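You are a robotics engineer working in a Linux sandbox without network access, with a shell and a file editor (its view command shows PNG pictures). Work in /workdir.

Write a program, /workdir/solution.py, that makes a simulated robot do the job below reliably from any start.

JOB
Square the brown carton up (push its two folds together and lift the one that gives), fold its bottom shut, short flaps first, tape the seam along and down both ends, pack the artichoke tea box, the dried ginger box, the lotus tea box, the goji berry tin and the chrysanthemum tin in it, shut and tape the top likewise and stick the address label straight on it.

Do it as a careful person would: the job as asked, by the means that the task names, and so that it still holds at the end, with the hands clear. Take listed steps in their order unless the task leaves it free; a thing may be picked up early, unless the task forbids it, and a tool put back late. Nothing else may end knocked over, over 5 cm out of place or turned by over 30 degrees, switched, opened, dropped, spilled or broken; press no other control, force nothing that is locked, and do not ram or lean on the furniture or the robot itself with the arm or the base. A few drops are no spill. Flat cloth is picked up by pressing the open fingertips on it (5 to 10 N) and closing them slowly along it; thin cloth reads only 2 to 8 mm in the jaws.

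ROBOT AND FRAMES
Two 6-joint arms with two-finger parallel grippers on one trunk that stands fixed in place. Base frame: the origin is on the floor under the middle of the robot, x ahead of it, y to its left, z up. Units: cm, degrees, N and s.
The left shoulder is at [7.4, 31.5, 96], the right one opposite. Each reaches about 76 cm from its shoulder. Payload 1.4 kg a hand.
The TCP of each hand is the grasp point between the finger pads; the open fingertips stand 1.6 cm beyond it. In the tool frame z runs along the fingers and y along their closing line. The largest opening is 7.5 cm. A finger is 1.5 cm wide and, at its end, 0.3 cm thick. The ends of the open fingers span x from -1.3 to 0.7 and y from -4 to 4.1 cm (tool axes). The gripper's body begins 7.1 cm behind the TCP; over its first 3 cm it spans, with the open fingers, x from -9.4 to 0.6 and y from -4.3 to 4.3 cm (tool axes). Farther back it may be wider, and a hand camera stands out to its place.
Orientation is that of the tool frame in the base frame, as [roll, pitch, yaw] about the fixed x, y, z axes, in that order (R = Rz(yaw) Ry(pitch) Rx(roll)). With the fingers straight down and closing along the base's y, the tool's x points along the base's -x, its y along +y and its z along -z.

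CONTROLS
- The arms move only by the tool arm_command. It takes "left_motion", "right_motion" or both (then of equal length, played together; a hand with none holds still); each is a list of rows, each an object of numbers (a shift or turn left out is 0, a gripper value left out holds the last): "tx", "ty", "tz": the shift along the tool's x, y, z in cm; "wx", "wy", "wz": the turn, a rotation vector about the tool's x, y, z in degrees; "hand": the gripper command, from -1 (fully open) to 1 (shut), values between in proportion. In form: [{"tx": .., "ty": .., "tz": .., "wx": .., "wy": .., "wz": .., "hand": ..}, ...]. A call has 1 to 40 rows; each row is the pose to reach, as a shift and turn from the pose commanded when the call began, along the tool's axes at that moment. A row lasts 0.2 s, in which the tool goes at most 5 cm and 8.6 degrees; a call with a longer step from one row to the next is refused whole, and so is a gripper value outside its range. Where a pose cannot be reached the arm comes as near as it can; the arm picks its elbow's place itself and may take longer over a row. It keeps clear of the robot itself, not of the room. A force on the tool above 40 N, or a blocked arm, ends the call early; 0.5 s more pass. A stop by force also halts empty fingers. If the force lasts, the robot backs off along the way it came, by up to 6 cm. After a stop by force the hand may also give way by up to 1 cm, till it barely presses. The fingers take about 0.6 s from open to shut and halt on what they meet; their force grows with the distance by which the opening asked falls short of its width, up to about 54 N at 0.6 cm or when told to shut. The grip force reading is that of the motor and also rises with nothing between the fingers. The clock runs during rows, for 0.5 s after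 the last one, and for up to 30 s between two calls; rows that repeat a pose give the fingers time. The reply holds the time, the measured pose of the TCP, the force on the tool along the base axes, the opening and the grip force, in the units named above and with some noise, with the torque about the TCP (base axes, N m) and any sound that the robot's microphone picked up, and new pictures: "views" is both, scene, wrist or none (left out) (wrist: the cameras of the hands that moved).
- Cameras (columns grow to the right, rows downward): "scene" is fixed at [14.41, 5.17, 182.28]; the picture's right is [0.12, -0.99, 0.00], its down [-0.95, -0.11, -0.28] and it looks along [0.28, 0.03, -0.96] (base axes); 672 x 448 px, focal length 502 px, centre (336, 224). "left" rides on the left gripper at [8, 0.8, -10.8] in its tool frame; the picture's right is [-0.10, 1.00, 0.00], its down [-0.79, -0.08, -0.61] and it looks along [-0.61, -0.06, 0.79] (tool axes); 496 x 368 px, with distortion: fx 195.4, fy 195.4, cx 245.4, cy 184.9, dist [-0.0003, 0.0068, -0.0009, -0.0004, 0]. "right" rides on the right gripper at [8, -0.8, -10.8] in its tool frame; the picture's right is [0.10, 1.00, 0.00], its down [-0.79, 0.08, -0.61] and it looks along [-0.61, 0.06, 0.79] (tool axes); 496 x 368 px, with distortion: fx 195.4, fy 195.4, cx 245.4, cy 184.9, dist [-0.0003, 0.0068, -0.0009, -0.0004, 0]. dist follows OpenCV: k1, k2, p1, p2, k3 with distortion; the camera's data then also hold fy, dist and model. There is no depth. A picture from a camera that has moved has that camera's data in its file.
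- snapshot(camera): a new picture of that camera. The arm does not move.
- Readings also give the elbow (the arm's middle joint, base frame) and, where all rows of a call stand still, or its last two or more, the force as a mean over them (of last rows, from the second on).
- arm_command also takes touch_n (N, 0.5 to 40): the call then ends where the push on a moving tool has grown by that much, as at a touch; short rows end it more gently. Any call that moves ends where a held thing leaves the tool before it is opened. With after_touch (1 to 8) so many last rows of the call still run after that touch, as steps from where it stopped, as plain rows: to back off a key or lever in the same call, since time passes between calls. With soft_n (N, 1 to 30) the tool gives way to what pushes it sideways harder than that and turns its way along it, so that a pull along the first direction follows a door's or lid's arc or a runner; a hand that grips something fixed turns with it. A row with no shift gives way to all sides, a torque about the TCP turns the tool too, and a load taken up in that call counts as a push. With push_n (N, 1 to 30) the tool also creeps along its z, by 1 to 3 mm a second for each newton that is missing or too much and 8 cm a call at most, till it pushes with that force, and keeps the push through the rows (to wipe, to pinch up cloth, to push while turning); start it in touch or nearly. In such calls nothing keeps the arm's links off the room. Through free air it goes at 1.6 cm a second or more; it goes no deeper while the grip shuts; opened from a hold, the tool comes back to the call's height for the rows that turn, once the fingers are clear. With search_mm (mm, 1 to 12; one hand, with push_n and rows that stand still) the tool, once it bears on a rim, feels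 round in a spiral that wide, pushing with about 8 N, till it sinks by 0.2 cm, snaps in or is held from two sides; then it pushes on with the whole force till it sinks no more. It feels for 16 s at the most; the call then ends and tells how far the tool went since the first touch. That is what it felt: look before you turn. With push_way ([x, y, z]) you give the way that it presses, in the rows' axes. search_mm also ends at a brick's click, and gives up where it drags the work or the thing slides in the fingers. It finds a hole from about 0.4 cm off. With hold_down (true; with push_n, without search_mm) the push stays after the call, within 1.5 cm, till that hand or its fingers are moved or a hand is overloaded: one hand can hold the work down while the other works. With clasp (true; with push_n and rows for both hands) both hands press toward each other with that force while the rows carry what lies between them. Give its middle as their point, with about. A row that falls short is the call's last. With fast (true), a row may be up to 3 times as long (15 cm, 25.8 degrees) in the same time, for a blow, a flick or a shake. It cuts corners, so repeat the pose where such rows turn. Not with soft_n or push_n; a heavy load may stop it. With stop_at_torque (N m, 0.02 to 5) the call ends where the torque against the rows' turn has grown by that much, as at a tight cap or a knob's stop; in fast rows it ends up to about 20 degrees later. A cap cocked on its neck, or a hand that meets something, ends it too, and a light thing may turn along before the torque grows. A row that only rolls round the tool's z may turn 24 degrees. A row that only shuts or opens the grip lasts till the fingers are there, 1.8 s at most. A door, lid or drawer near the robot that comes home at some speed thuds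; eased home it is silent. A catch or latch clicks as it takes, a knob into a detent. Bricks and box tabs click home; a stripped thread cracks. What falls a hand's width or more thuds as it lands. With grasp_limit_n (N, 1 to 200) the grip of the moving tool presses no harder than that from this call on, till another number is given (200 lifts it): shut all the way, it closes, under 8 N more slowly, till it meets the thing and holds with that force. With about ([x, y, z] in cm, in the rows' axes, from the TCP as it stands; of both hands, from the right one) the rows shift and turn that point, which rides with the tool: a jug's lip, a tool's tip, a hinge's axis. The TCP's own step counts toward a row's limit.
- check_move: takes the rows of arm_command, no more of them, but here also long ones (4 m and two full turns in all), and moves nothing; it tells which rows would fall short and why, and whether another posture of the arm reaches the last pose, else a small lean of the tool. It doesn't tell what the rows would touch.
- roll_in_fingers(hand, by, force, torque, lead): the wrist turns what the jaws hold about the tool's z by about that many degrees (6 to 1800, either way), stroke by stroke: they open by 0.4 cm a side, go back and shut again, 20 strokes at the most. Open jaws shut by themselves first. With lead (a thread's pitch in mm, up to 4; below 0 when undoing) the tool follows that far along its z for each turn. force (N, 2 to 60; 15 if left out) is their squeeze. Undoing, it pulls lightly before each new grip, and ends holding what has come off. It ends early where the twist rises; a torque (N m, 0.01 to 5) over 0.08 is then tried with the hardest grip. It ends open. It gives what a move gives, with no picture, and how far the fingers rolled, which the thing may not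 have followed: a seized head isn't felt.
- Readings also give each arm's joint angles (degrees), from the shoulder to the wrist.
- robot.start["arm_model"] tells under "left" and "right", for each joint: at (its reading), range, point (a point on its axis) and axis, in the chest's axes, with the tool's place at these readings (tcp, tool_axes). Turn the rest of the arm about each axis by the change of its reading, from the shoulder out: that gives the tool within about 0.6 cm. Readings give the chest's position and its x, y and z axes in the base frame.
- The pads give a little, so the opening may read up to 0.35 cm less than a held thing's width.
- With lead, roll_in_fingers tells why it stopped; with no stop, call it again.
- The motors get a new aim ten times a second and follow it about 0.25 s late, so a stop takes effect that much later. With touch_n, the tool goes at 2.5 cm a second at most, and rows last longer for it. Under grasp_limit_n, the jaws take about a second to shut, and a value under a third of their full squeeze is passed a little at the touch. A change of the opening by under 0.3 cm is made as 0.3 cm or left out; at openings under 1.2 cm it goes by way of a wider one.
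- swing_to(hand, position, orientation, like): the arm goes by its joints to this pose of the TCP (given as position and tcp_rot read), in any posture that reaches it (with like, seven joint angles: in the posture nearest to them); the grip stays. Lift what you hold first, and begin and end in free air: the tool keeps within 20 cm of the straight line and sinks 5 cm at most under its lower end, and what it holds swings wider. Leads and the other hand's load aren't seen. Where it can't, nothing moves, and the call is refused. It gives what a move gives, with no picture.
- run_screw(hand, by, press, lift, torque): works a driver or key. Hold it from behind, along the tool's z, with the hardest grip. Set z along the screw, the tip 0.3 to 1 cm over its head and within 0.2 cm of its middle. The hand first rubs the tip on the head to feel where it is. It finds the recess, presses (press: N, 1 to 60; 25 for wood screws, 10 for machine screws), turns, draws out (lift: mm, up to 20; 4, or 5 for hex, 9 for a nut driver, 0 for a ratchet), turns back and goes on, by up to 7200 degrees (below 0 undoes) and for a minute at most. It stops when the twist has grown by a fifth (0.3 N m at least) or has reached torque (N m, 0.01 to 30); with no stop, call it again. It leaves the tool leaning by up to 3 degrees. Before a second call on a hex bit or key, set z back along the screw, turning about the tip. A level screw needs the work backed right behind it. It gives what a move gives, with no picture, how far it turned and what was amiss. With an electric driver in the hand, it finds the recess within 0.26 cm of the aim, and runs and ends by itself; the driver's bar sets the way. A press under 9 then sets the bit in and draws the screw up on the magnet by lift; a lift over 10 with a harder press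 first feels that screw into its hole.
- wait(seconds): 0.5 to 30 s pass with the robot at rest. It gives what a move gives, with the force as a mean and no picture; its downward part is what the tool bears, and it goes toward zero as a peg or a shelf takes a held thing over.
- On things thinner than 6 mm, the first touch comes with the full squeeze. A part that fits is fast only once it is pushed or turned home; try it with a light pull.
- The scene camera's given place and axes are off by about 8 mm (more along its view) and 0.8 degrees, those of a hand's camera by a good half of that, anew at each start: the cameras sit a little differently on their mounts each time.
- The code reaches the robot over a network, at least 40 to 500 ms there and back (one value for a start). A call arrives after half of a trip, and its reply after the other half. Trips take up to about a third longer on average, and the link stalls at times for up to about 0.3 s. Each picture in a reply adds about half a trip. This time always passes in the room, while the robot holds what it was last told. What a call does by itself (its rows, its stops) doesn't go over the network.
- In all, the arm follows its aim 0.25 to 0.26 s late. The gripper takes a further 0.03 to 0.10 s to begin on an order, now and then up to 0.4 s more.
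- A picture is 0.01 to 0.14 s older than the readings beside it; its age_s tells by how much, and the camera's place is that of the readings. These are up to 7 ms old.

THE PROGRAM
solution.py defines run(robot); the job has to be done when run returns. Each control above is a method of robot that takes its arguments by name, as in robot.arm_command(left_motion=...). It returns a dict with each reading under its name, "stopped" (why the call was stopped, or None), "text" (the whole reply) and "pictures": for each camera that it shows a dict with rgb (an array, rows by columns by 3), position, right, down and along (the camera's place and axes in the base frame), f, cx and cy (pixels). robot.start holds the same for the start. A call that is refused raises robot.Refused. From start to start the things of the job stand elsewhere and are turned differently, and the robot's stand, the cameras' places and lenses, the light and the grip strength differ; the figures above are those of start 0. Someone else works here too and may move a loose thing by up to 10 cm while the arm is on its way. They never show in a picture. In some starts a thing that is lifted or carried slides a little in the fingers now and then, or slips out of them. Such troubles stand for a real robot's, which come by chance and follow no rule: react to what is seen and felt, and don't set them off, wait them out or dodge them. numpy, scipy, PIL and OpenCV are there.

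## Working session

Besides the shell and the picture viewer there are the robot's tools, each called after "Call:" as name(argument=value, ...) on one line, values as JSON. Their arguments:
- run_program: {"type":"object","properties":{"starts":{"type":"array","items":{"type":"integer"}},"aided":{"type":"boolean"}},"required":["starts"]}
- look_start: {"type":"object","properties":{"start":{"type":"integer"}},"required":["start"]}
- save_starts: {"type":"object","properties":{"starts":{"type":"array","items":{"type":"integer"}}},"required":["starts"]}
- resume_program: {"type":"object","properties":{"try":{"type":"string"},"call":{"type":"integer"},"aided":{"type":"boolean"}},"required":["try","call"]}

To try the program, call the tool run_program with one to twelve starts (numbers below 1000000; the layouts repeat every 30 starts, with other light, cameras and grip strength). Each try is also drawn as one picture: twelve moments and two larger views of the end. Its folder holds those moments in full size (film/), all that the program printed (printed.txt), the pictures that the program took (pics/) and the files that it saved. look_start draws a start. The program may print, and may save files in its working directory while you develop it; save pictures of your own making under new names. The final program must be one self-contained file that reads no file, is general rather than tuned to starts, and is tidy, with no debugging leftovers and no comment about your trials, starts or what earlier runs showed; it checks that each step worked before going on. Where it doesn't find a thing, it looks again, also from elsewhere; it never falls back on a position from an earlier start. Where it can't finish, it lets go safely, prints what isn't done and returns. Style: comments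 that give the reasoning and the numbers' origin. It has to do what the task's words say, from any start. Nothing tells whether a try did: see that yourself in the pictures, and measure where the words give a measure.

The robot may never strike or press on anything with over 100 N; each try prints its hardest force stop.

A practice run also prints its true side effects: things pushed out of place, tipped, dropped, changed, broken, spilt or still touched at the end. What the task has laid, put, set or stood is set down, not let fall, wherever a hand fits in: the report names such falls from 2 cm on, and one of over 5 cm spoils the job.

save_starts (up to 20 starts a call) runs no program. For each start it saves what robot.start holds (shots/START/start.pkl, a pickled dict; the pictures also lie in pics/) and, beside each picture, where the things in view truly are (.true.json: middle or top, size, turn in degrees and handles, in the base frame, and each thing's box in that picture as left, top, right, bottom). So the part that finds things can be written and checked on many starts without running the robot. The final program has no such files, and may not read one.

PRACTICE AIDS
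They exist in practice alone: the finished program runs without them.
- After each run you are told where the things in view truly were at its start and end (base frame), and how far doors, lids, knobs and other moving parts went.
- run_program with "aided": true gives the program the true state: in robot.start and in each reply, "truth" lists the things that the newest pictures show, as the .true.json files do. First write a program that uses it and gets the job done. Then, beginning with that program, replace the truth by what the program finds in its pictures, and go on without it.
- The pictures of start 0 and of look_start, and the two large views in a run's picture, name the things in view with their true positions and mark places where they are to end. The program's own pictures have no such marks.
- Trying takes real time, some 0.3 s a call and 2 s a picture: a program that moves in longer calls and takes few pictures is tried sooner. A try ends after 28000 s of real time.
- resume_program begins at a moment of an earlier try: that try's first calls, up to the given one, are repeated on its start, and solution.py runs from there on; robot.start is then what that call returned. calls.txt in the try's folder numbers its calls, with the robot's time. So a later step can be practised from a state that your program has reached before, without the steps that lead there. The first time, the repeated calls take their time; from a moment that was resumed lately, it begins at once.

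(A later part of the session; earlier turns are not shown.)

```bash
cd /workdir; cat src/a_geom.py src/b_arm.py src/c_move.py
```

```text
import math
import re

import cv2
import numpy as np
from scipy.optimize import least_squares
from scipy.spatial.transform import Rotation

SIDES = ('left', 'right')
X, Y, Z = np.eye(3)


def vec(*v):
    return np.array(v, float)


def norm(v):
    return float(np.linalg.norm(v))


def unit(v):
    return np.asarray(v, float) / norm(v)


def sin(deg):
    return math.sin(math.radians(deg))


def cos(deg):
    return math.cos(math.radians(deg))


def wrap(deg, period=360):
    return (deg + period / 2) % period - period / 2


def heading(v):
    return math.degrees(math.atan2(v[1], v[0]))


def turn(v):
    """Rotation matrix of a rotation vector in degrees."""
    return cv2.Rodrigues(np.radians(np.asarray(v, float)))[0]


def turn_of(R):
    return np.degrees(Rotation.from_matrix(R).as_rotvec())


def nearest_rotation(M):
    u, _, vt = np.linalg.svd(M)
    return u @ vt


def frame(z, y):
    """Axes with z as given and y as near to the given one as it can be."""
    z = unit(z)
    x = unit(np.cross(y, z))
    return np.column_stack([x, np.cross(z, x), z])


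def tool(yaw=0, pitch=0, roll=0, spin=0):
    """Fingers down, then spun about themselves, raised to point ahead (pitch),
    leaned to point to the left (roll) and turned about the vertical (yaw)."""
    return turn(yaw * Z) @ turn(roll * X) @ turn(-pitch * Y) @ frame(-Z, Y) @ turn(spin * Z)


class Pose:
    """A place and its axes; 'a @ b' is b, given in a's axes."""

    def __init__(self, p=(0, 0, 0), R=None):
        self.p = np.array(p, float)
        self.R = np.eye(3) if R is None else R
        self.push = None

    def pushing(self, force, at=None):
        """This pose for a hand that is to push with a force (in the pose's outer axes) at a point of the tool."""
        pose = Pose(self.p, self.R)
        pose.push = (np.asarray(force, float), TIP if at is None else at)
        return pose

    def __matmul__(self, other):
        if isinstance(other, Pose):
            pose = Pose(self.p + self.R @ other.p, self.R @ other.R)
            pose.push = other.push and (self.R @ other.push[0], other.push[1])
            return pose
        return self.p + np.asarray(other, float) @ self.R.T

    def __add__(self, shift):
        return Pose(self.p + shift, self.R)

    def inv(self):
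        return Pose(-self.R.T @ self.p, self.R.T)

    def toward(self, other, share):
        return Pose(self.p + share * (other.p - self.p), self.R @ turn(share * turn_of(self.R.T @ other.R)))

    def gap(self, other):
        return norm(other.p - self.p), norm(turn_of(self.R.T @ other.R))


TIP = vec(0, 0, 1.6)  # the fingertips in the tool frame


def tip_at(point, R):
    return Pose(point - R @ TIP, R)


# ---------------------------------------------------------------- the arms' shape and reach

JOINTS = [0, 1, 3, 4, 5, 6]  # the third of the seven readings belongs to no joint
SQUARE = vec(0, 0, 90, 0, 90, 0)  # the posture with the upper arm upright and the rest pointing ahead
WRIST = vec(-4.45, 0, -16.7)  # where the last two axes cross, in the tool frame (arm model)


def beads(a, b, radius, count):
    """Balls (x, y, z, radius) in a row."""
    return np.c_[np.linspace(a, b, count), np.full(count, radius)]


def hand_balls(opening):
    """The gripper in its tool frame: two wedge-shaped fingers, the body and the camera on its stalk."""
    balls = [beads((8, 0, -10.8), (9, 0, -12.2), 2, 2), beads((1, 0, -13), (6, 0, -13), 1, 3)]
    for s in (1, -1):
        y = s * opening / 2
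        balls += [beads((-0.3, y, 1.1), (-0.3, y + s, -6), 0.8, 5), beads((-1.6, y, -0.8), (-6, y + s, -6), 0.8, 4),
                  beads((-8, 3 * s, -8.6), (-0.8, 3 * s, -8.6), 1.6, 4)]
    return np.vstack(balls)


class Chain:
    """Kinematics of one arm, from the robot's own arm model. Joint angles come in rows."""

    def __init__(self, start, side):
        model, chest = start['arm_model'][side], np.array(start['chest position'])
        self.zero = np.array(model['at'])[JOINTS]
        self.low, self.high = np.array(model['range'])[JOINTS].T
        self.points = np.array(model['point'])[JOINTS] + chest
        self.axes = np.array([unit(model['axis'][j]) for j in JOINTS])
        self.tcp = Pose(np.array(model['tcp']) + chest, nearest_rotation(np.array(model['tool_axes']).T))
        self.points, self.axes, self.tcp, self.zero = *self.links(SQUARE), self.pose(SQUARE), SQUARE
        _, shoulder, elbow, bend, _, _ = self.points
        wrist = self.tcp @ WRIST
        self.upper, self.fore, self.stub = norm(elbow - shoulder), norm(bend - elbow), norm(wrist - bend)
        self.straight = math.degrees(math.asin((bend - elbow)[2] / self.fore))
        self.low[2] = self.straight + 10  # the elbow keeps some bend, so that it can still give
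        # The links as the scene camera shows them, by the joint that each one follows.
        self.balls = {1: beads(shoulder + 9 * Z, elbow, 4.5, 4),
                      2: beads(elbow + [3, 0, 5], bend, 4, 6),
                      3: beads(wrist + 6 * Z, wrist, 3.6, 2),
                      4: beads(wrist + 3 * X, wrist + 6 * X, 3.4, 2)}

    def frames(self, Q):
        """For each joint, how its link has turned and shifted from the square posture."""
        angles = np.radians(np.atleast_2d(Q) - self.zero)[:, :, None, None]
        R, t, frames = np.eye(3), np.zeros(3), []
        for j, (point, axis) in enumerate(zip(self.points, self.axes)):
            K = np.cross(np.eye(3), axis)
            own = np.eye(3) + np.sin(angles[:, j]) * K + (1 - np.cos(angles[:, j])) * (K @ K)
            t, R = t + (R @ (point - own @ point)[..., None])[..., 0], R @ own
            frames.append((R, t))
        return frames

    def links(self, q):
        frames = self.frames(q)
        return (np.array([R[0] @ point + t[0] for (R, t), point in zip(frames, self.points)]),
                np.array([R[0] @ axis for (R, _), axis in zip(frames, self.axes)]))

    def poses(self, Q):
        return [Pose(t, R) @ self.tcp for R, t in zip(*self.frames(Q)[-1])]

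    def pose(self, q):
        return self.poses(q)[0]

    def solve(self, poses):
        """Joint angles for poses, elbow up. A pose too far away gets a straight elbow."""
        R, wrist = np.array([p.R for p in poses]), np.array([p @ WRIST for p in poses]) - self.points[0]
        base = np.arctan2(wrist[:, 1], wrist[:, 0])
        out = np.c_[np.cos(base), np.sin(base), 0 * base]
        along = R[:, :, 2]
        pitch = np.arctan2(-along[:, 2], (along * out).sum(1))
        sway = np.arcsin(np.clip((along * np.cross(Z, out)).sum(1), -1, 1))
        under = -np.sin(pitch)[:, None] * out - np.cos(pitch)[:, None] * Z
        roll = np.arctan2((np.cross(R[:, :, 0], under) * along).sum(1), (R[:, :, 0] * under).sum(1))
        shoulder = self.points[1] - self.points[0]
        r = np.hypot(*wrist.T[:2]) - shoulder[0] - self.stub * np.cos(pitch)
        z = wrist[:, 2] - shoulder[2] + self.stub * np.sin(pitch)
        bend = np.arccos(np.clip((r * r + z * z - self.upper ** 2 - self.fore ** 2) / (2 * self.upper * self.fore), -1, 1))
        lean = np.arctan2(r, z) - np.arctan2(self.fore * np.sin(bend), self.upper + self.fore * np.cos(bend))
        elbow = bend + math.radians(self.straight)
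        sense = np.sign(self.axes[0, 2])  # the two arms count these three joints as mirror images
        return np.degrees(np.c_[sense * base, lean, elbow, pitch - lean - elbow + np.pi / 2, np.pi / 2 - sense * sway, -sense * roll])

    def margin(self, Q):
        """Degrees left to the nearest joint limit."""
        return np.minimum(Q - self.low, self.high - Q).min(-1)

    def body(self, Q, hand):
        """The arm's balls and those given in the tool frame, as (postures, balls, 4)."""
        frames = self.frames(Q)
        parts = [*self.balls.items(), (5, np.c_[self.tcp @ hand[:, :3], hand[:, 3]])]
        centres = np.concatenate([b[:, :3] @ frames[j][0].transpose(0, 2, 1) + frames[j][1][:, None] for j, b in parts], 1)
        radii = np.concatenate([b[:, 3] for _, b in parts])
        return np.dstack([centres, np.broadcast_to(radii, centres.shape[:2])])


class Block:
    """A box to keep clear of: its middle's pose and its size."""

    def __init__(self, pose, size):
        self.pose, self.half = pose, np.asarray(size, float) / 2

    def gap(self, balls):
        d = abs(self.pose.inv() @ balls[..., :3]) - self.half
        return (np.linalg.norm(np.maximum(d, 0), axis=-1) + np.minimum(d.max(-1), 0) - balls[..., 3]).min(-1)


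def gap_between(a, b):
    """The least gap between two sets of balls, posture by posture."""
    squares = (a[..., :3] ** 2).sum(-1)[:, :, None] + (b[..., :3] ** 2).sum(-1)[:, None] - 2 * a[..., :3] @ b[..., :3].transpose(0, 2, 1)
    return (np.sqrt(np.maximum(squares, 0)) - a[:, :, None, 3] - b[:, None, :, 3]).min((1, 2))


# ---------------------------------------------------------------- moving the arms

STIFFNESS = vec(80, 80, 80, 10, 10, 10)  # N m per radian, from how far the tool gives under a known force
ROW_S = 0.2
CLEAR, APART = 3, 7  # gaps kept on the way: to things, and between the arms (the robot itself halts at 5)


class Trouble(Exception):
    """A step has not worked."""


def other(side):
    return 'right' if side == 'left' else 'left'


class Arms:
    """Moves the arms to poses in the base frame. The joints are soft, so the pose sent (the
    aim) lies beyond the pose wanted (the goal) by what the push and the load will bend them."""

    def __init__(self, robot, obstacles):
        self.robot, self.obstacles, self.reply = robot, obstacles, robot.start
        self.chain = {s: Chain(robot.start, s) for s in SIDES}
        self.goal = {s: self.pose(s) for s in SIDES}
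        self.aim = dict(self.goal)
        self.adrift = set()  # arms whose aim the robot has changed on its own
        self.load = dict.fromkeys(SIDES)  # a weight as an upward force, and its point in the tool frame
        self.held = dict.fromkeys(SIDES, np.zeros((0, 4)))  # balls in the tool frame
        self.dice = np.random.default_rng(0)

    def call(self, control, **args):
        self.reply = getattr(self.robot, control)(**args)
        trace(self, control, self.reply)  #D
        return self.reply

    def pose(self, side):
        angles = self.reply[side + '_tcp_rot']
        return Pose(self.reply[side + '_position'], Rotation.from_euler('xyz', angles, degrees=True).as_matrix())

    def tip(self, side):
        return self.pose(side) @ TIP

    def width(self, side):
        return self.reply[side + '_width']

    def hand(self, side):
        return np.vstack([hand_balls(self.width(side)), self.held[side]])

    def balls(self, side, pose):
        return self.chain[side].body(self.chain[side].solve([pose]), self.hand(side))

    def aims(self, side, goals):
        chain, aims = self.chain[side], []
        for goal, q in zip(goals, chain.solve(goals)):
            pushes = [push for push in (goal.push, self.load[side]) if push]
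            if pushes:
                now, (points, axes) = chain.pose(q), chain.links(q)
                torque = sum(np.cross(axes, (now @ at - points) / 100) @ force for force, at in pushes)
                goal = chain.pose(q + np.degrees(torque / STIFFNESS)) @ now.inv() @ goal
            aims.append(goal)
        return aims

    def move(self, speed=20, spin=40, opening=None, rest=0, **args):
        """Straight lines through the poses given as left= and right= (cm/s, degrees/s), then
        so many rows of rest. Tells whether the arms went all the way."""
        goals = {s: args.pop(s) for s in SIDES if s in args}
        goals = {s: [g] if isinstance(g, Pose) else g for s, g in goals.items()}
        ways = {s: self.aims(s, g) for s, g in goals.items()}
        rows = {s: [self.aim[s]] for s in ways}
        for k in range(max(map(len, ways.values()))):
            legs = {s: (rows[s][-1], way[min(k, len(way) - 1)]) for s, way in ways.items()}
            far, round_ = np.max([a.gap(b) for a, b in legs.values()], axis=0)
            count = max(1, math.ceil(max(far / speed, round_ / spin) / ROW_S - 1e-6))
            for s, (a, b) in legs.items():
                rows[s] += [a.toward(b, (i + 1) / count) for i in range(count)]
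        rows = {s: r[1:] + r[-1:] * rest for s, r in rows.items()}
        for first in range(0, len(next(iter(rows.values()))), 40):
            part = {s: r[first:first + 40] for s, r in rows.items()}
            reply = self.call('arm_command', **{s + '_motion': [self.row(s, p, opening) for p in part[s]] for s in part}, **args)
            self.goal.update({s: goals[s][-1] for s in part})
            self.aim.update({s: part[s][-1] for s in part})
            if reply['stopped'] or 'out of reach' in reply['text']:
                for s in part:
                    self.lose_aim(s, part[s], reply)
                return False
        return True

    def lose_aim(self, side, rows, reply):
        """After a stop the robot aims about where the tool is; after a row out of reach, about at that row."""
        short = re.search(r'out of reach[^\n]*?row (\d+)', reply['text'])
        self.goal[side] = self.pose(side)
        if short and not reply['stopped']:
            self.aim[side] = rows[min(max(int(short[1]) - 2, 0), len(rows) - 1)]
        else:
            self.aim[side] = self.goal[side]
        self.adrift.add(side)

    def row(self, side, pose, opening):
        step = self.aim[side].inv() @ pose
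        row = dict(zip(('tx', 'ty', 'tz', 'wx', 'wy', 'wz'), map(float, np.r_[step.p, turn_of(step.R)].round(4))))
        if opening and side in opening:
            row['hand'] = float(np.clip(1 - 2 * opening[side] / 7.5, -1, 1))
        return row

    def grip(self, side, opening, **args):
        self.move(**{side: self.goal[side]}, opening={side: opening}, rest=2, **args)
        return self.width(side)

    def wait(self, seconds):
        self.call('wait', seconds=seconds)

    def regain_aim(self, side):
        """Rows count from the robot's aim; swing_to sets that outright. Only in free air."""
        aim, = self.aims(side, [self.goal[side]])
        self.adrift.discard(side)
        try:
            self.call('swing_to', hand=side, position=aim.p.tolist(),
                      orientation=Rotation.from_matrix(aim.R).as_euler('xyz', degrees=True).tolist(),
                      like=self.reply[side + '_joint angles'])
            self.aim[side] = aim
        except self.robot.Refused:
            self.aim[side], = self.aims(side, [self.pose(side)])

    def travel(self, opening=None, **goals):
        """Through free air to these poses, round whatever is in the way; both arms at once where they can."""
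        for _ in range(3):
            blocks = self.obstacles()
            if len(goals) == 2 and self.together(goals, blocks, opening):
                return
            order = sorted(goals, key=lambda s: -gap_between(self.balls(s, goals[s]), self.balls(other(s), self.goal[other(s)]))[0])
            if all(self.follow({s: self.route(s, goals[s], blocks, self.balls(other(s), self.goal[other(s)]))}, opening) for s in order):
                return
            for side in list(self.adrift):
                self.move(**{side: self.pose(side) + 2 * Z}, speed=8)
        raise Trouble('an arm cannot get where it has to go')

    def together(self, goals, blocks, opening):
        routes = {s: self.route(s, goals[s], blocks, None) for s in SIDES}
        count = max(rows[-1] for _, rows, _ in routes.values())
        left, right = (self.chain[s].body(resample(*routes[s][:2], count), self.hand(s)) for s in SIDES)
        gaps = gap_between(left, right)
        return gaps.min() > min(APART, gaps[0], gaps[-1]) - 0.5 and self.follow(routes, opening)

    def follow(self, routes, opening):
        count = max(rows[-1] for _, rows, _ in routes.values())
        ways = {s: self.chain[s].poses(resample(Q, rows, count))[1:-1] + [goal] for s, (Q, rows, goal) in routes.items()}
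        if not self.move(**ways, speed=24, spin=42, opening=opening):
            return False
        for side in self.adrift & set(routes):
            self.regain_aim(side)
        return True

    def route(self, side, goal, blocks, other_arm):
        """The way on which the joints turn evenly if that is free, else the best of many ways
        over two points in between. Gives postures, the rows it takes to get to each, and the goal."""
        chain, start = self.chain[side], self.goal[side]
        ends = chain.solve([start, goal])
        best = np.linspace(*ends, 4)
        cost, = self.shortfall(side, best[None], blocks, other_arm)
        for spread in (6, 10, 14, 5, 3):
            if cost <= 0:
                break
            shifts = self.dice.normal(0, spread / 2, (40, 2, 3)) + [0, 0, 0.7 * spread]
            if spread > 5:
                bases = [start.toward(goal, share) for pair in self.dice.uniform(0, 0.35, (40, 2)) for share in (pair[0], 1 - pair[1])]
            else:
                bases, shifts = chain.poses(best[1:3]) * 40, shifts - [0, 0, 0.5 * spread]
            vias = chain.solve([base + shift for base, shift in zip(bases, shifts.reshape(-1, 3))])
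            vias = np.clip(vias, chain.low + 4, chain.high - 4).reshape(40, 2, 6)
            ways = np.concatenate([np.tile(ends[0], (40, 1, 1)), vias, np.tile(ends[1], (40, 1, 1))], 1)
            costs = self.shortfall(side, ways, blocks, other_arm)
            pick = np.argmin(costs + 1e-4 * np.linalg.norm(np.diff(ways, axis=1), axis=2).sum(1))
            if costs[pick] < cost:
                best, cost = ways[pick], costs[pick]
        if cost > 0: note('route', side, 'short by %.1f' % cost)  #D
        Q = np.vstack([np.linspace(a, b, 12, endpoint=False) for a, b in zip(best, best[1:])] + [ends[1:]])
        poses = chain.poses(Q)
        steps = [a.gap(b) for a, b in zip(poses, poses[1:])]
        return Q, np.cumsum([0] + [max(far / 4.2, round_ / 7.6, 1e-6) for far, round_ in steps]), goal

    def shortfall(self, side, ways, blocks, other_arm):
        """By how much each way comes too near to anything. Near its ends it may be as near as they are."""
        shares = np.linspace(0, 1, 9, endpoint=False)[:, None]
        Q = (ways[:, :-1, None] * (1 - shares) + ways[:, 1:, None] * shares).reshape(len(ways), -1, 6)
        Q = np.concatenate([Q, ways[:, -1:]], 1)
        balls = self.chain[side].body(Q.reshape(-1, 6), self.hand(side))[:, 4:]
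        gaps = [block.gap(balls) - CLEAR for block in blocks]
        if other_arm is not None:
            gaps.append(gap_between(balls, other_arm) - APART)
        gaps = np.reshape(gaps, (-1, *Q.shape[:2]))
        places = balls[:, :, :3].mean(1).reshape(*Q.shape[:2], 3)
        wanted = np.minimum(0, np.minimum(*(gaps[..., k, None] + 0.1 * np.linalg.norm(places - places[:, k, None], axis=2) for k in (0, -1))))
        return np.maximum(wanted - 0.4 - gaps, 0).max((0, 2))

    def ease(self, side, poses, blocks, hand):
        """How comfortable poses are: the gap to things in cm, or less if a joint is near its end (8 degrees count 1 cm)."""
        chain = self.chain[side]
        Q = chain.solve(poses)
        balls = chain.body(Q, hand)[:, 4:]
        return np.min([chain.margin(Q) / 8] + [block.gap(balls) for block in blocks], axis=0)


def resample(Q, rows, count):
    at = np.linspace(0, rows[-1], max(2, math.ceil(count) + 1))
    return np.column_stack([np.interp(at, rows, q) for q in Q.T])
```

```bash
cd /workdir; cat src/d_things.py src/e_truth.py src/f_poses.py
```

```text
# ---------------------------------------------------------------- the things (sizes in cm)

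TABLE = 74.0
LONG, WIDE, HIGH, FLAP, CARD = 22.0, 15.0, 10.1, 7.6, 0.35  # the carton: inside length and width, walls, flaps, card
FLAT = 2  # degrees between the walls of the flat carton
OUT = dict(near=-X, left=Y, far=X, right=-Y)  # its walls, as it stands before the robot
ENDS = dict(upper=1, lower=-1)


def spot(x, y, yaw):
    return Pose([x, y, TABLE], turn(yaw * Z))


def yaw_of(pose):
    return heading(pose.R[:, 0])


def hinge(wall):
    """Where a flap turns, seen from the middle of the rim. The short flaps lie one card lower."""
    return OUT[wall] * (WIDE + CARD) / 2 if wall in ('near', 'far') else OUT[wall] * (LONG + CARD) / 2 - CARD * Z


def on_flap(wall, angle, along, off=0):
    """A point so far along a flap that is folded in by an angle, and so far off its middle plane."""
    return hinge(wall) + along * (Z * cos(angle) - OUT[wall] * sin(angle)) + off * flap_normal(wall, angle)


def flap_normal(wall, angle):
    return OUT[wall] * cos(angle) + Z * sin(angle)


class Carton:
    """The carton as twelve plates. Its own axes: x across, y along the seam, z to the upper end.
    While it lies, that end points at the robot and the far wall is on top."""

    def __init__(self, place, lying=True, shear=FLAT):
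        self.place, self.lying, self.shear = place, lying, shear
        self.flaps = {(end, wall): 0.0 for end in ENDS for wall in OUT}

    def copy(self, **changes):
        twin = Carton(self.place, self.lying, self.shear)
        twin.flaps = dict(self.flaps)
        vars(twin).update(changes)
        return twin

    @property
    def pose(self):
        if self.lying:
            return self.place @ Pose((CARD + WIDE / 2 * sin(self.shear)) * Z, turn(-90 * Y))
        return self.place + (HIGH / 2 + (CARD / 2 if self.flaps['lower', 'near'] else FLAP)) * Z

    @property
    def rim(self):
        return self.pose @ Pose(HIGH / 2 * Z)

    @property
    def floor(self):
        """Under the middle of the wall that it lies on."""
        return self.place @ Pose(WIDE / 2 * cos(self.shear) * Y)

    def set_flaps(self, angle, *walls):
        self.flaps.update({('upper', wall): angle for wall in walls})

    def turn_over(self):
        """Name its parts anew once it lies with the other end toward the robot."""
        mirror = dict(near='far', far='near', left='left', right='right')
        self.flaps = {(end, wall): self.flaps['lower' if end == 'upper' else 'upper', mirror[wall]] for end, wall in self.flaps}
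        self.lying = True

    def plates(self):
        """Each wall and flap as a block whose x is its outward normal."""
        slant = vec(sin(self.shear), -cos(self.shear), 0)
        plates, pose = {}, self.pose
        for wall, out in OUT.items():
            if wall in ('near', 'far'):
                normal, middle, size, width = out, out[0] * slant * WIDE / 2, (CARD, LONG, HIGH), LONG
            else:
                normal, middle, size, width = out[1] * np.cross(Z, slant), out * LONG / 2, (CARD, WIDE, HIGH - 2 * CARD), WIDE - 2 * CARD
            own = pose @ Pose(middle + normal * CARD / 2, np.column_stack([normal, np.cross(Z, normal), Z]))
            plates[wall] = Block(own, size)
            for end, sign in ENDS.items():
                fold = Pose(sign * size[2] / 2 * Z, turn(-sign * self.flaps[end, wall] * Y))
                plates[end, wall] = Block(own @ fold @ Pose(sign * FLAP / 2 * Z), (CARD, width, FLAP))
        return plates

    def points(self):
        """Points all over it, as balls of no size."""
        grid = np.array([(0, a, b) for a in np.linspace(-1, 1, 5) for b in (-1, 1)])
        return np.vstack([np.c_[plate.pose @ (grid * plate.half), np.zeros(len(grid))] for plate in self.plates().values()])


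# The tape gun's axes: from the middle of its roller, x away from the handle, y toward the roll, z along the roller.
ROLLER_R, GUN_HALF = 1.25, 2.9
GUN_BLOCKS = [((-10.4, 6, 0), (10.5, 10.5, 5.8)), ((-2.1, 0.9, 0), (6.8, 4.4, 5.8)), ((-23, 3.1, 0), (13, 2.4, 3))]
GUN_BALLS = np.vstack([beads((0, 0, -1.6), (0, 0, 1.6), ROLLER_R, 2), beads((-3, 1, -1.2), (-3, 1, 1.2), 1.7, 2),
                       beads((-17, 3.1, 0), (-28.5, 3.1, 0), 1.6, 5),
                       [(-10.4 + 2.4 * cos(a), 6 + 2.4 * sin(a), 0, 3) for a in range(0, 360, 60)]])
GUN_WEIGHT, GUN_BALANCE = 4.9, vec(-15.5, 3.8, 0)

BOX, TIN = vec(7.8, 4.6, 4.0), vec(5.3, 5.3, 4.0)
GOODS = {'artichoke tea box': BOX, 'dried ginger box': BOX, 'lotus tea box': BOX, 'goji berry tin': TIN, 'chrysanthemum tin': TIN}
BOARD_TOP = TABLE + 0.8  # the goods stand on a cutting board

# The label's axes: from its middle, x along it into the feeder.
LABEL = vec(11.4, 7.6, 0)
LABEL_TOP = TABLE + 7.5
FEEDER_BLOCKS = [((2.6, 0, -3.75), (11.8, 12, 7.5)), ((0, 0, 0), (*LABEL[:2], 0.4))]

# The furniture, from the table's near left corner: table, instruction board (it leans back), plush toy, water cooler.
TABLE_BLOCK = ((30, -52, -2), (60, 104, 4))
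FURNITURE = [(Pose([43.6, -54.7, 15], turn(17 * Y)), (2, 43, 32)), (Pose([50, -15, 6]), (18, 20, 14)), (Pose([50, 20, 6]), (45, 34, 90))]
ROBOT = [Block(Pose([4.5, 0, 87]), (24, 84, 5)), Block(Pose([0, 0, 120]), (8, 8, 70))]  # its base plate and camera mast


class World:
    """Where everything was last seen or put."""

    def __init__(self):
        self.corner = None  # the table's near left one
        self.carton = None
        self.gun = None  # None while it is in the hand
        self.label = None  # as it lies on the feeder
        self.goods = {}  # those still to be packed, each by its middle

    def room(self, without=()):
        """What stands on and around the table, but for the carton."""
        blocks = list(ROBOT)
        if self.corner:
            blocks += [Block(self.corner @ pose, size) for pose, size in FURNITURE]
        for pose, parts in ((self.gun, GUN_BLOCKS), (self.label, FEEDER_BLOCKS)):
            if pose and pose not in without:
                blocks += [Block(pose @ Pose(middle), size) for middle, size in parts]
        return blocks + [Block(pose, GOODS[name]) for name, pose in self.goods.items() if pose not in without]

    def table(self):
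        return Block(self.corner @ Pose(TABLE_BLOCK[0]), TABLE_BLOCK[1])

    def obstacles(self):
        if not self.corner:  # nothing is known yet, but nothing on the table is higher than this
            return ROBOT + [Block(Pose([60, 0, TABLE]), (80, 130, 16))]
        return self.room() + [self.table()] + list(self.carton.plates().values())

    def from_edge(self, points):
        """How far points lie inside the table's near edge and its cut right corner."""
        x, y, _ = np.moveaxis(self.corner.inv() @ points[..., :3], -1, 0)
        return np.minimum(x, (y + 84) * cos(32) + x * sin(32))


# ---------------- development layer: logs, truth-based eyes, resume ----------------
import json, time, os, pickle, base64, zlib, builtins
np.set_printoptions(suppress=True, linewidth=200)
_LOG = open('log.txt', 'w'); _DAT = open('dat.jsonl', 'w')
DEV = dict(n=0, T={}, new={}, pic=0)
def note(*a):
    _LOG.write(' '.join(map(str, a)) + '\n'); _LOG.flush()
def f1(v): return '(' + ' '.join('%.1f' % x for x in v) + ')'
def take(r):
    DEV['new'] = {t['name'].replace('brown carton ', ''): t for t in r.get('truth', [])}; DEV['T'].update(DEV['new'])
def dump(**kw):
    _DAT.write(json.dumps(kw, default=lambda a: a.tolist()) + '\n'); _DAT.flush()
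def trace(arms, control, r):
    DEV['n'] += 1; take(r)
    extra = [l[:260] for l in r['text'].split('\n') if l and not l.startswith(('left_', 'right_', 'chest', 'clock', 'left joints', 'right joints', 'stopped')) and 'stops so far' not in l]
    if control != 'snapshot' and (extra or r['stopped']): note('   >>', DEV['n'], (r['stopped'] or '')[:200], *extra)
    dump(n=DEV['n'], control=control, r={k: v for k, v in r.items() if k not in ('pictures', 'text', 'arm_model')})
def flaps():
    return ' '.join('%s=%.0f' % (''.join(w[0] for w in n.split()), t['now']) for n, t in DEV['T'].items() if 'now' in t and (n == 'back wall' and abs(t['now'] - 90) > 2 or 'flap' in n and abs(t['now']) > 3 and abs(t['now'] - 90) > 1.5))
def show(job, tag, *more):
    a, o = job.arms, '%d %s' % (DEV['n'], tag)
    for h in SIDES:
        e = a.tip(h) - a.goal[h] @ TIP
        if a.goal[h].gap(REST[h])[0] > 1: o += ' |%s%s' % (h[0], f1(job.carton.place.R.T @ e)) + (' w%.2f' % a.width(h) if .1 < a.width(h) < 7.3 else '')
    c = DEV['T'].get('brown carton')
    if c: o += ' C%s y%.0f t%.0f' % (f1(c['centre']), wrap(c['yaw'] + 90, 180), c['tilt'])
    for m in more:
        if m in DEV['T']: t = DEV['T'][m]; o += ' %s y%.0f t%.0f' % (f1(job.carton.place.inv() @ vec(*t['centre'])), wrap(t['yaw'] - yaw_of(job.carton.place) - 90, 180), t['tilt'])
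    note(o, flaps(), *more)
def fake(robot): return hasattr(type(robot), 'FAKE')


class TrueEyes:
    def __init__(s, robot, arms, world):
        s.robot, s.arms, s.world = robot, arms, world; take(robot.start)
    def snap(s, *cams, tag=''):
        seen = {}
        for c in cams:
            r = s.robot.snapshot(camera=c); trace(s.arms, 'snapshot', r); seen.update(DEV['new'])
            w = s.world.carton
            dump(pic=c, n=DEV['n'], tag=tag, expect=w and dict(p=w.place.p, yaw=yaw_of(w.place), lying=w.lying, shear=w.shear, flaps=list(w.flaps.values())))
        return seen
    def film(s): s.snap('scene', tag='film')
    def true_gun(s):
        t = DEV['T']['red tape gun']; return Pose(t['centre'], turn(t['yaw'] * Z)) @ Pose([14.1, -4.9, 0])
    def survey(s):
        s.snap('scene', 'left', 'right', tag='survey'); T, w = DEV['T'], s.world
        if not all(k in T for k in ('red tape gun', 'address label', 'brown carton', *GOODS)):
            s.arms.travel(left=Pose([32, 34, 100], tool(0, 10)), right=Pose([32, -24, 104], tool(0, 25))); s.snap('scene', 'left', 'right', tag='survey')
        w.gun = s.true_gun(); w.corner = spot(*(np.round((w.gun.p[:2] - [34.4, 14.9]) / 5) * 5 + [30, 48]), 0)
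        for name in GOODS: s.set_good(name)
        s.set_label(); w.carton = Carton(spot(42, -6, 0)); s.set_carton()
    def set_good(s, name):
        t = DEV['T'][name]; s.world.goods[name] = Pose(t['centre'], turn(t['yaw'] * Z))
    def set_label(s):
        t = DEV['T']['address label']; s.world.label = Pose(t['centre'], turn(wrap(t['yaw'] + 90, 180) * Z))
    def good(s, name): s.snap('scene', 'left', tag=name); s.set_good(name)
    def label(s): s.snap('scene', 'right', tag='label'); s.set_label()
    def gun(s): s.snap('scene', 'left', tag='gun'); s.world.gun = s.true_gun()
    def carton(s):
        seen = s.snap('scene', 'left', 'right', tag='carton')
        if fake(s.robot): return
        if 'brown carton' not in seen: note('   carton STALE'); return
        s.set_carton()
    def set_carton(s):
        T, c = DEV['T'], s.world.carton; t = T['brown carton']; old = c.place
        second = c.flaps['lower', 'near'] > 45
        yaw = yaw_of(c.place) + wrap(t['yaw'] + 90 - yaw_of(c.place), 180); R = turn(yaw * Z)
        for n in ('left wall', 'right wall', 'back wall'):
            if n in DEV['new'] or n in T and n == 'back wall': c.shear = 180 - T[n]['now'] if n == 'back wall' else T[n]['now']; break
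        if second: c.shear = 90
        if abs(t['tilt'] - (0 if c.lying else 90)) > 15: raise Trouble('carton tilt %s' % t['tilt'])
        p = vec(*t['centre']) + R @ (-7.5 * cos(c.shear) * Y + (0 if c.lying else (-1 if second else 1) * (7.5 * sin(c.shear) + .175)) * X)
        c.place = spot(*p[:2], yaw)
        for wall, n in dict(left='left', right='right', near='back' if second else 'front', far='front' if second else 'back').items():
            k = '%s %s flap' % (n, 'top' if second else 'bottom')
            if k in T: c.flaps['upper', wall] = T[k]['now']
        note('%d  see' % DEV['n'], f1([*c.place.p[:2], yaw]), 'moved', f1([*(old.inv() @ c.place.p)[:2], yaw - yaw_of(old)]), 'z%.1f t%.0f' % (t['centre'][2], t['tilt']), flaps())


# ---------------------------------------------------------------- how the hands stand for each piece of work
# Each pose is given in the axes of what is worked on. The leans are those that keep the joints
# off their ends and the hand's body and camera off the flaps.

def tips(point, R, force=(0, 0, 0), at=None):
    return tip_at(vec(*point), R).pushing(force, at)


def dragging(side, up=0, force=(0, 0, 0)):
    """A fingertip on the flat carton (floor axes), near each end of its upper layer."""
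    if side == 'left':
        return tips((0, 7, 0.85 + up), tool(0, 15, -15), force)
    return tips((0, -19, 1.2 + up), tool(20, 15, 15), force)


LEFT_FOLD, RIGHT_FOLD = vec(0, 11.26, 0.15), vec(0, -26.74, 0.42)  # fingertips against the flat carton's folds
NOTCH = 1.1  # with this opening the right fold sits between the two fingertips and can be lifted


def at_left_fold(point, push=0, down=0):
    return tips(point, tool(0, 0, -25), (0, -push, -down))


def at_right_fold(point, shear=FLAT, push=0, down=0):
    """The right fold swings about the far end of its wall."""
    return tips(point + WIDE * vec(0, cos(FLAT) - cos(shear), sin(shear) - sin(FLAT)), tool(0, 0, 30), (0, push, -down))


def lifting(tilt, flap, along=4.5, hand=None, reach=0):
    """The right hand on the flap of the lying carton's upper wall, seen from the edge that the
    carton stands up about. The flap points at the robot (0) or up (90)."""
    hand = flap if hand is None else hand
    point = turn(tilt * Y) @ vec(-reach, 0, WIDE + 1.5 * CARD) + along * vec(-cos(flap), 0, sin(flap))
    return tips(point, frame(vec(cos(hand), 0, -sin(hand)) * cos(30) + Y * sin(30), -vec(sin(hand), 0, cos(hand))))


def folding_short(side, angle, force=0, off=0):
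    """A shut hand pushing a short flap (rim axes). Deeper in, it pushes nearer the hinge."""
    lean = 21 - angle / 11
    R = turn(-lean * X) @ tool(0, 33) if side == 'left' else turn(lean * X) @ tool(90, 20)
    along = max(4.6, 5.8 - 0.65 * (angle / 90) ** 2)
    return tips(on_flap(side, angle, along, 0.5 + off), R, -force * flap_normal(side, angle))


def holding_short(up=0, force=0):
    """The open left hand leans so that one fingertip presses the right flap down and the flank
    of the other the left flap. That spans 9.8 cm, and the gap between the flaps is 7.2."""
    R = turn(-25 * X) @ tool(0, 32)
    return Pose(vec(3.2, -5, up - 0.4) - R @ vec(0, -4.05, 1.6), R).pushing(-force * Z)


def rolling_near(angle, back=0, force=(0, 0, 0)):
    """The right hand pinches the near flap from its end and turns with it, so nothing shoves the carton."""
    R = turn(angle * Y) @ tool(90, 45)
    return tips(on_flap('near', angle, 5.8) - 8.7 * Y - back * R[:, 2], R, force)


def hooking_far(angle, force=0, off=0):
    """The left hand draws the far flap over: with the flat of its fingers on the flap's edge
    until the two lie in line, then with the fingertips on its face."""
    pitch = 38
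    R, lever = tool(0, pitch), min(angle, pitch)
    if angle < pitch:
        normal = flap_normal('far', pitch)
        point = on_flap('far', angle, FLAP) + 2.2 * R[:, 2] + 0.9 * normal
    else:
        normal = flap_normal('far', angle)
        point = on_flap('far', angle, FLAP - 2.2, 0.9 - 0.4 * sin(angle - lever))
    return tips(point + off * normal, R, -force * normal)


BOTH = 3.2  # the opening with which one hand holds both long flaps


def holding_long(angle=90, force=0, up=0):
    """The right hand brings the near flap down with one finger; the other lands on the far flap."""
    point = on_flap('near', angle, 5.2 + 0.7 * (angle / 90) ** 2, 0.2) + vec(BOTH / 2 + 0.15, -8, up)
    return tips(point, tool(90, 55), -force * flap_normal('near', (angle + 90) / 2))


def bracing(up=0, force=0):
    """The shut right hand steadies the carton from beside the seam."""
    return tips((5.6, -3, 0.35 + up), tool(150, 55), -force * Z)


GUN_GRIP = Pose([-18.5, 3.1, -1], frame([sin(10), 0, -cos(10)], -Y))  # the left hand in the gun's axes


def gun_over(y, z, lean):
    """The gun with its roller over the seam (rim axes); it lays tape toward +y, and the handle leans that way."""
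    along = -Z * cos(lean) - Y * sin(lean)
    return Pose([0, y, z], np.column_stack([along, np.cross(-X, along), -X]))


TOP, END = CARD / 2 + ROLLER_R, LONG / 2 + CARD + ROLLER_R  # the roller's middle on the top and on an end wall
TAIL = 5.3  # tape down each end, as on the instruction board
# The roller's way as (y, z, lean, push along y, push down). It rounds both corners a little
# wide, since a roller caught on a corner shoves the carton.
TAPE_RIGHT = [(-END, 1.3 - TAIL, -8, 4, 0), (-END, -0.8, -8, 4, 0), (-END, TOP + 0.9, -5, 0, 0)]
TAPE_TOP = [(-LONG / 2 + 0.3, TOP + 0.7, 0, 0, 0), (-LONG / 2 + 0.6, TOP, 0, 0, 5), (-5, TOP, 10, 1, 5), (2, TOP, 12, 1, 5),
            (LONG / 2 - 0.5, TOP, 30, 1, 5), (END + 0.9, TOP, 40, 0, 0)]
TAPE_LEFT = [(END + 0.9, -1, 48, 0, 0), (END, -1.2, 48, -4, 0), (END, -TAIL, 52, -4, 1)]


def clasping(side, force=0, off=0):
    """An open hand flat against an end wall, seen from the point midway between the hands."""
    sign, swing = (1, 15) if side == 'left' else (-1, 45)
    back = vec(-cos(swing), 0, sin(swing))
    R = frame(-sign * Y * cos(60) - back * sin(60), np.cross(back, Y))
    return tips(sign * (LONG / 2 + CARD + 0.5 + off) * Y, R, -sign * force * Y)


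CLASP_BACK, CLASP_UP = 9, 12.5  # the clasp lies this far from the far wall and over the table


def laying_down(start, end):
    """The point between the hands while they lift the standing carton, tip it and let it down on its far wall."""
    first = start @ Pose([WIDE / 2 + CARD - CLASP_BACK, 0, CLASP_UP])
    foot = end @ Pose(-(HIGH / 2 + FLAP) * X)
    arc = [foot @ Pose(turn(tilt * Y) @ vec(-CLASP_BACK, 0, CLASP_UP), turn(hands * Y)) for tilt, hands in ((55, 55), (67, 58), (79, 61), (90, 62))]
    high = arc[0] + 1.8 * Z
    middle = first.toward(high, 0.5)
    return [first, first + 1.5 * Z, middle + (high.p[2] - middle.p[2]) * Z, high] + arc


FLOOR = 1.5 * CARD - HIGH  # of the upright carton, below its rim
# Places in the carton as (x, y, pitch), in two rows. The hand is 20 cm long in a 22 cm opening,
# so it reaches the ends pitched, with its camera toward the middle.
SLOTS = {'box': [(3.5, 6, 35), (3.5, -6, 35), (-3.5, 6.4, 35)], 'tin': [(-3.5, -7.2, 37), (-3.5, -1, 0)]}
GRIP_UP = 0.8  # the TCP over the middle of a thing


def packing(slot, up=0):
    """The hand leans toward the middle, so that its outer finger runs along the wall."""
    x, y, pitch = slot
    return Pose([x, y, FLOOR + BOX[2] / 2 + GRIP_UP + 0.3 + up], turn(-8 * np.sign(x) * Y) @ tool(90 * np.sign(y), pitch))


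OVER_FLAPS = HIGH + FLAP + 1
```

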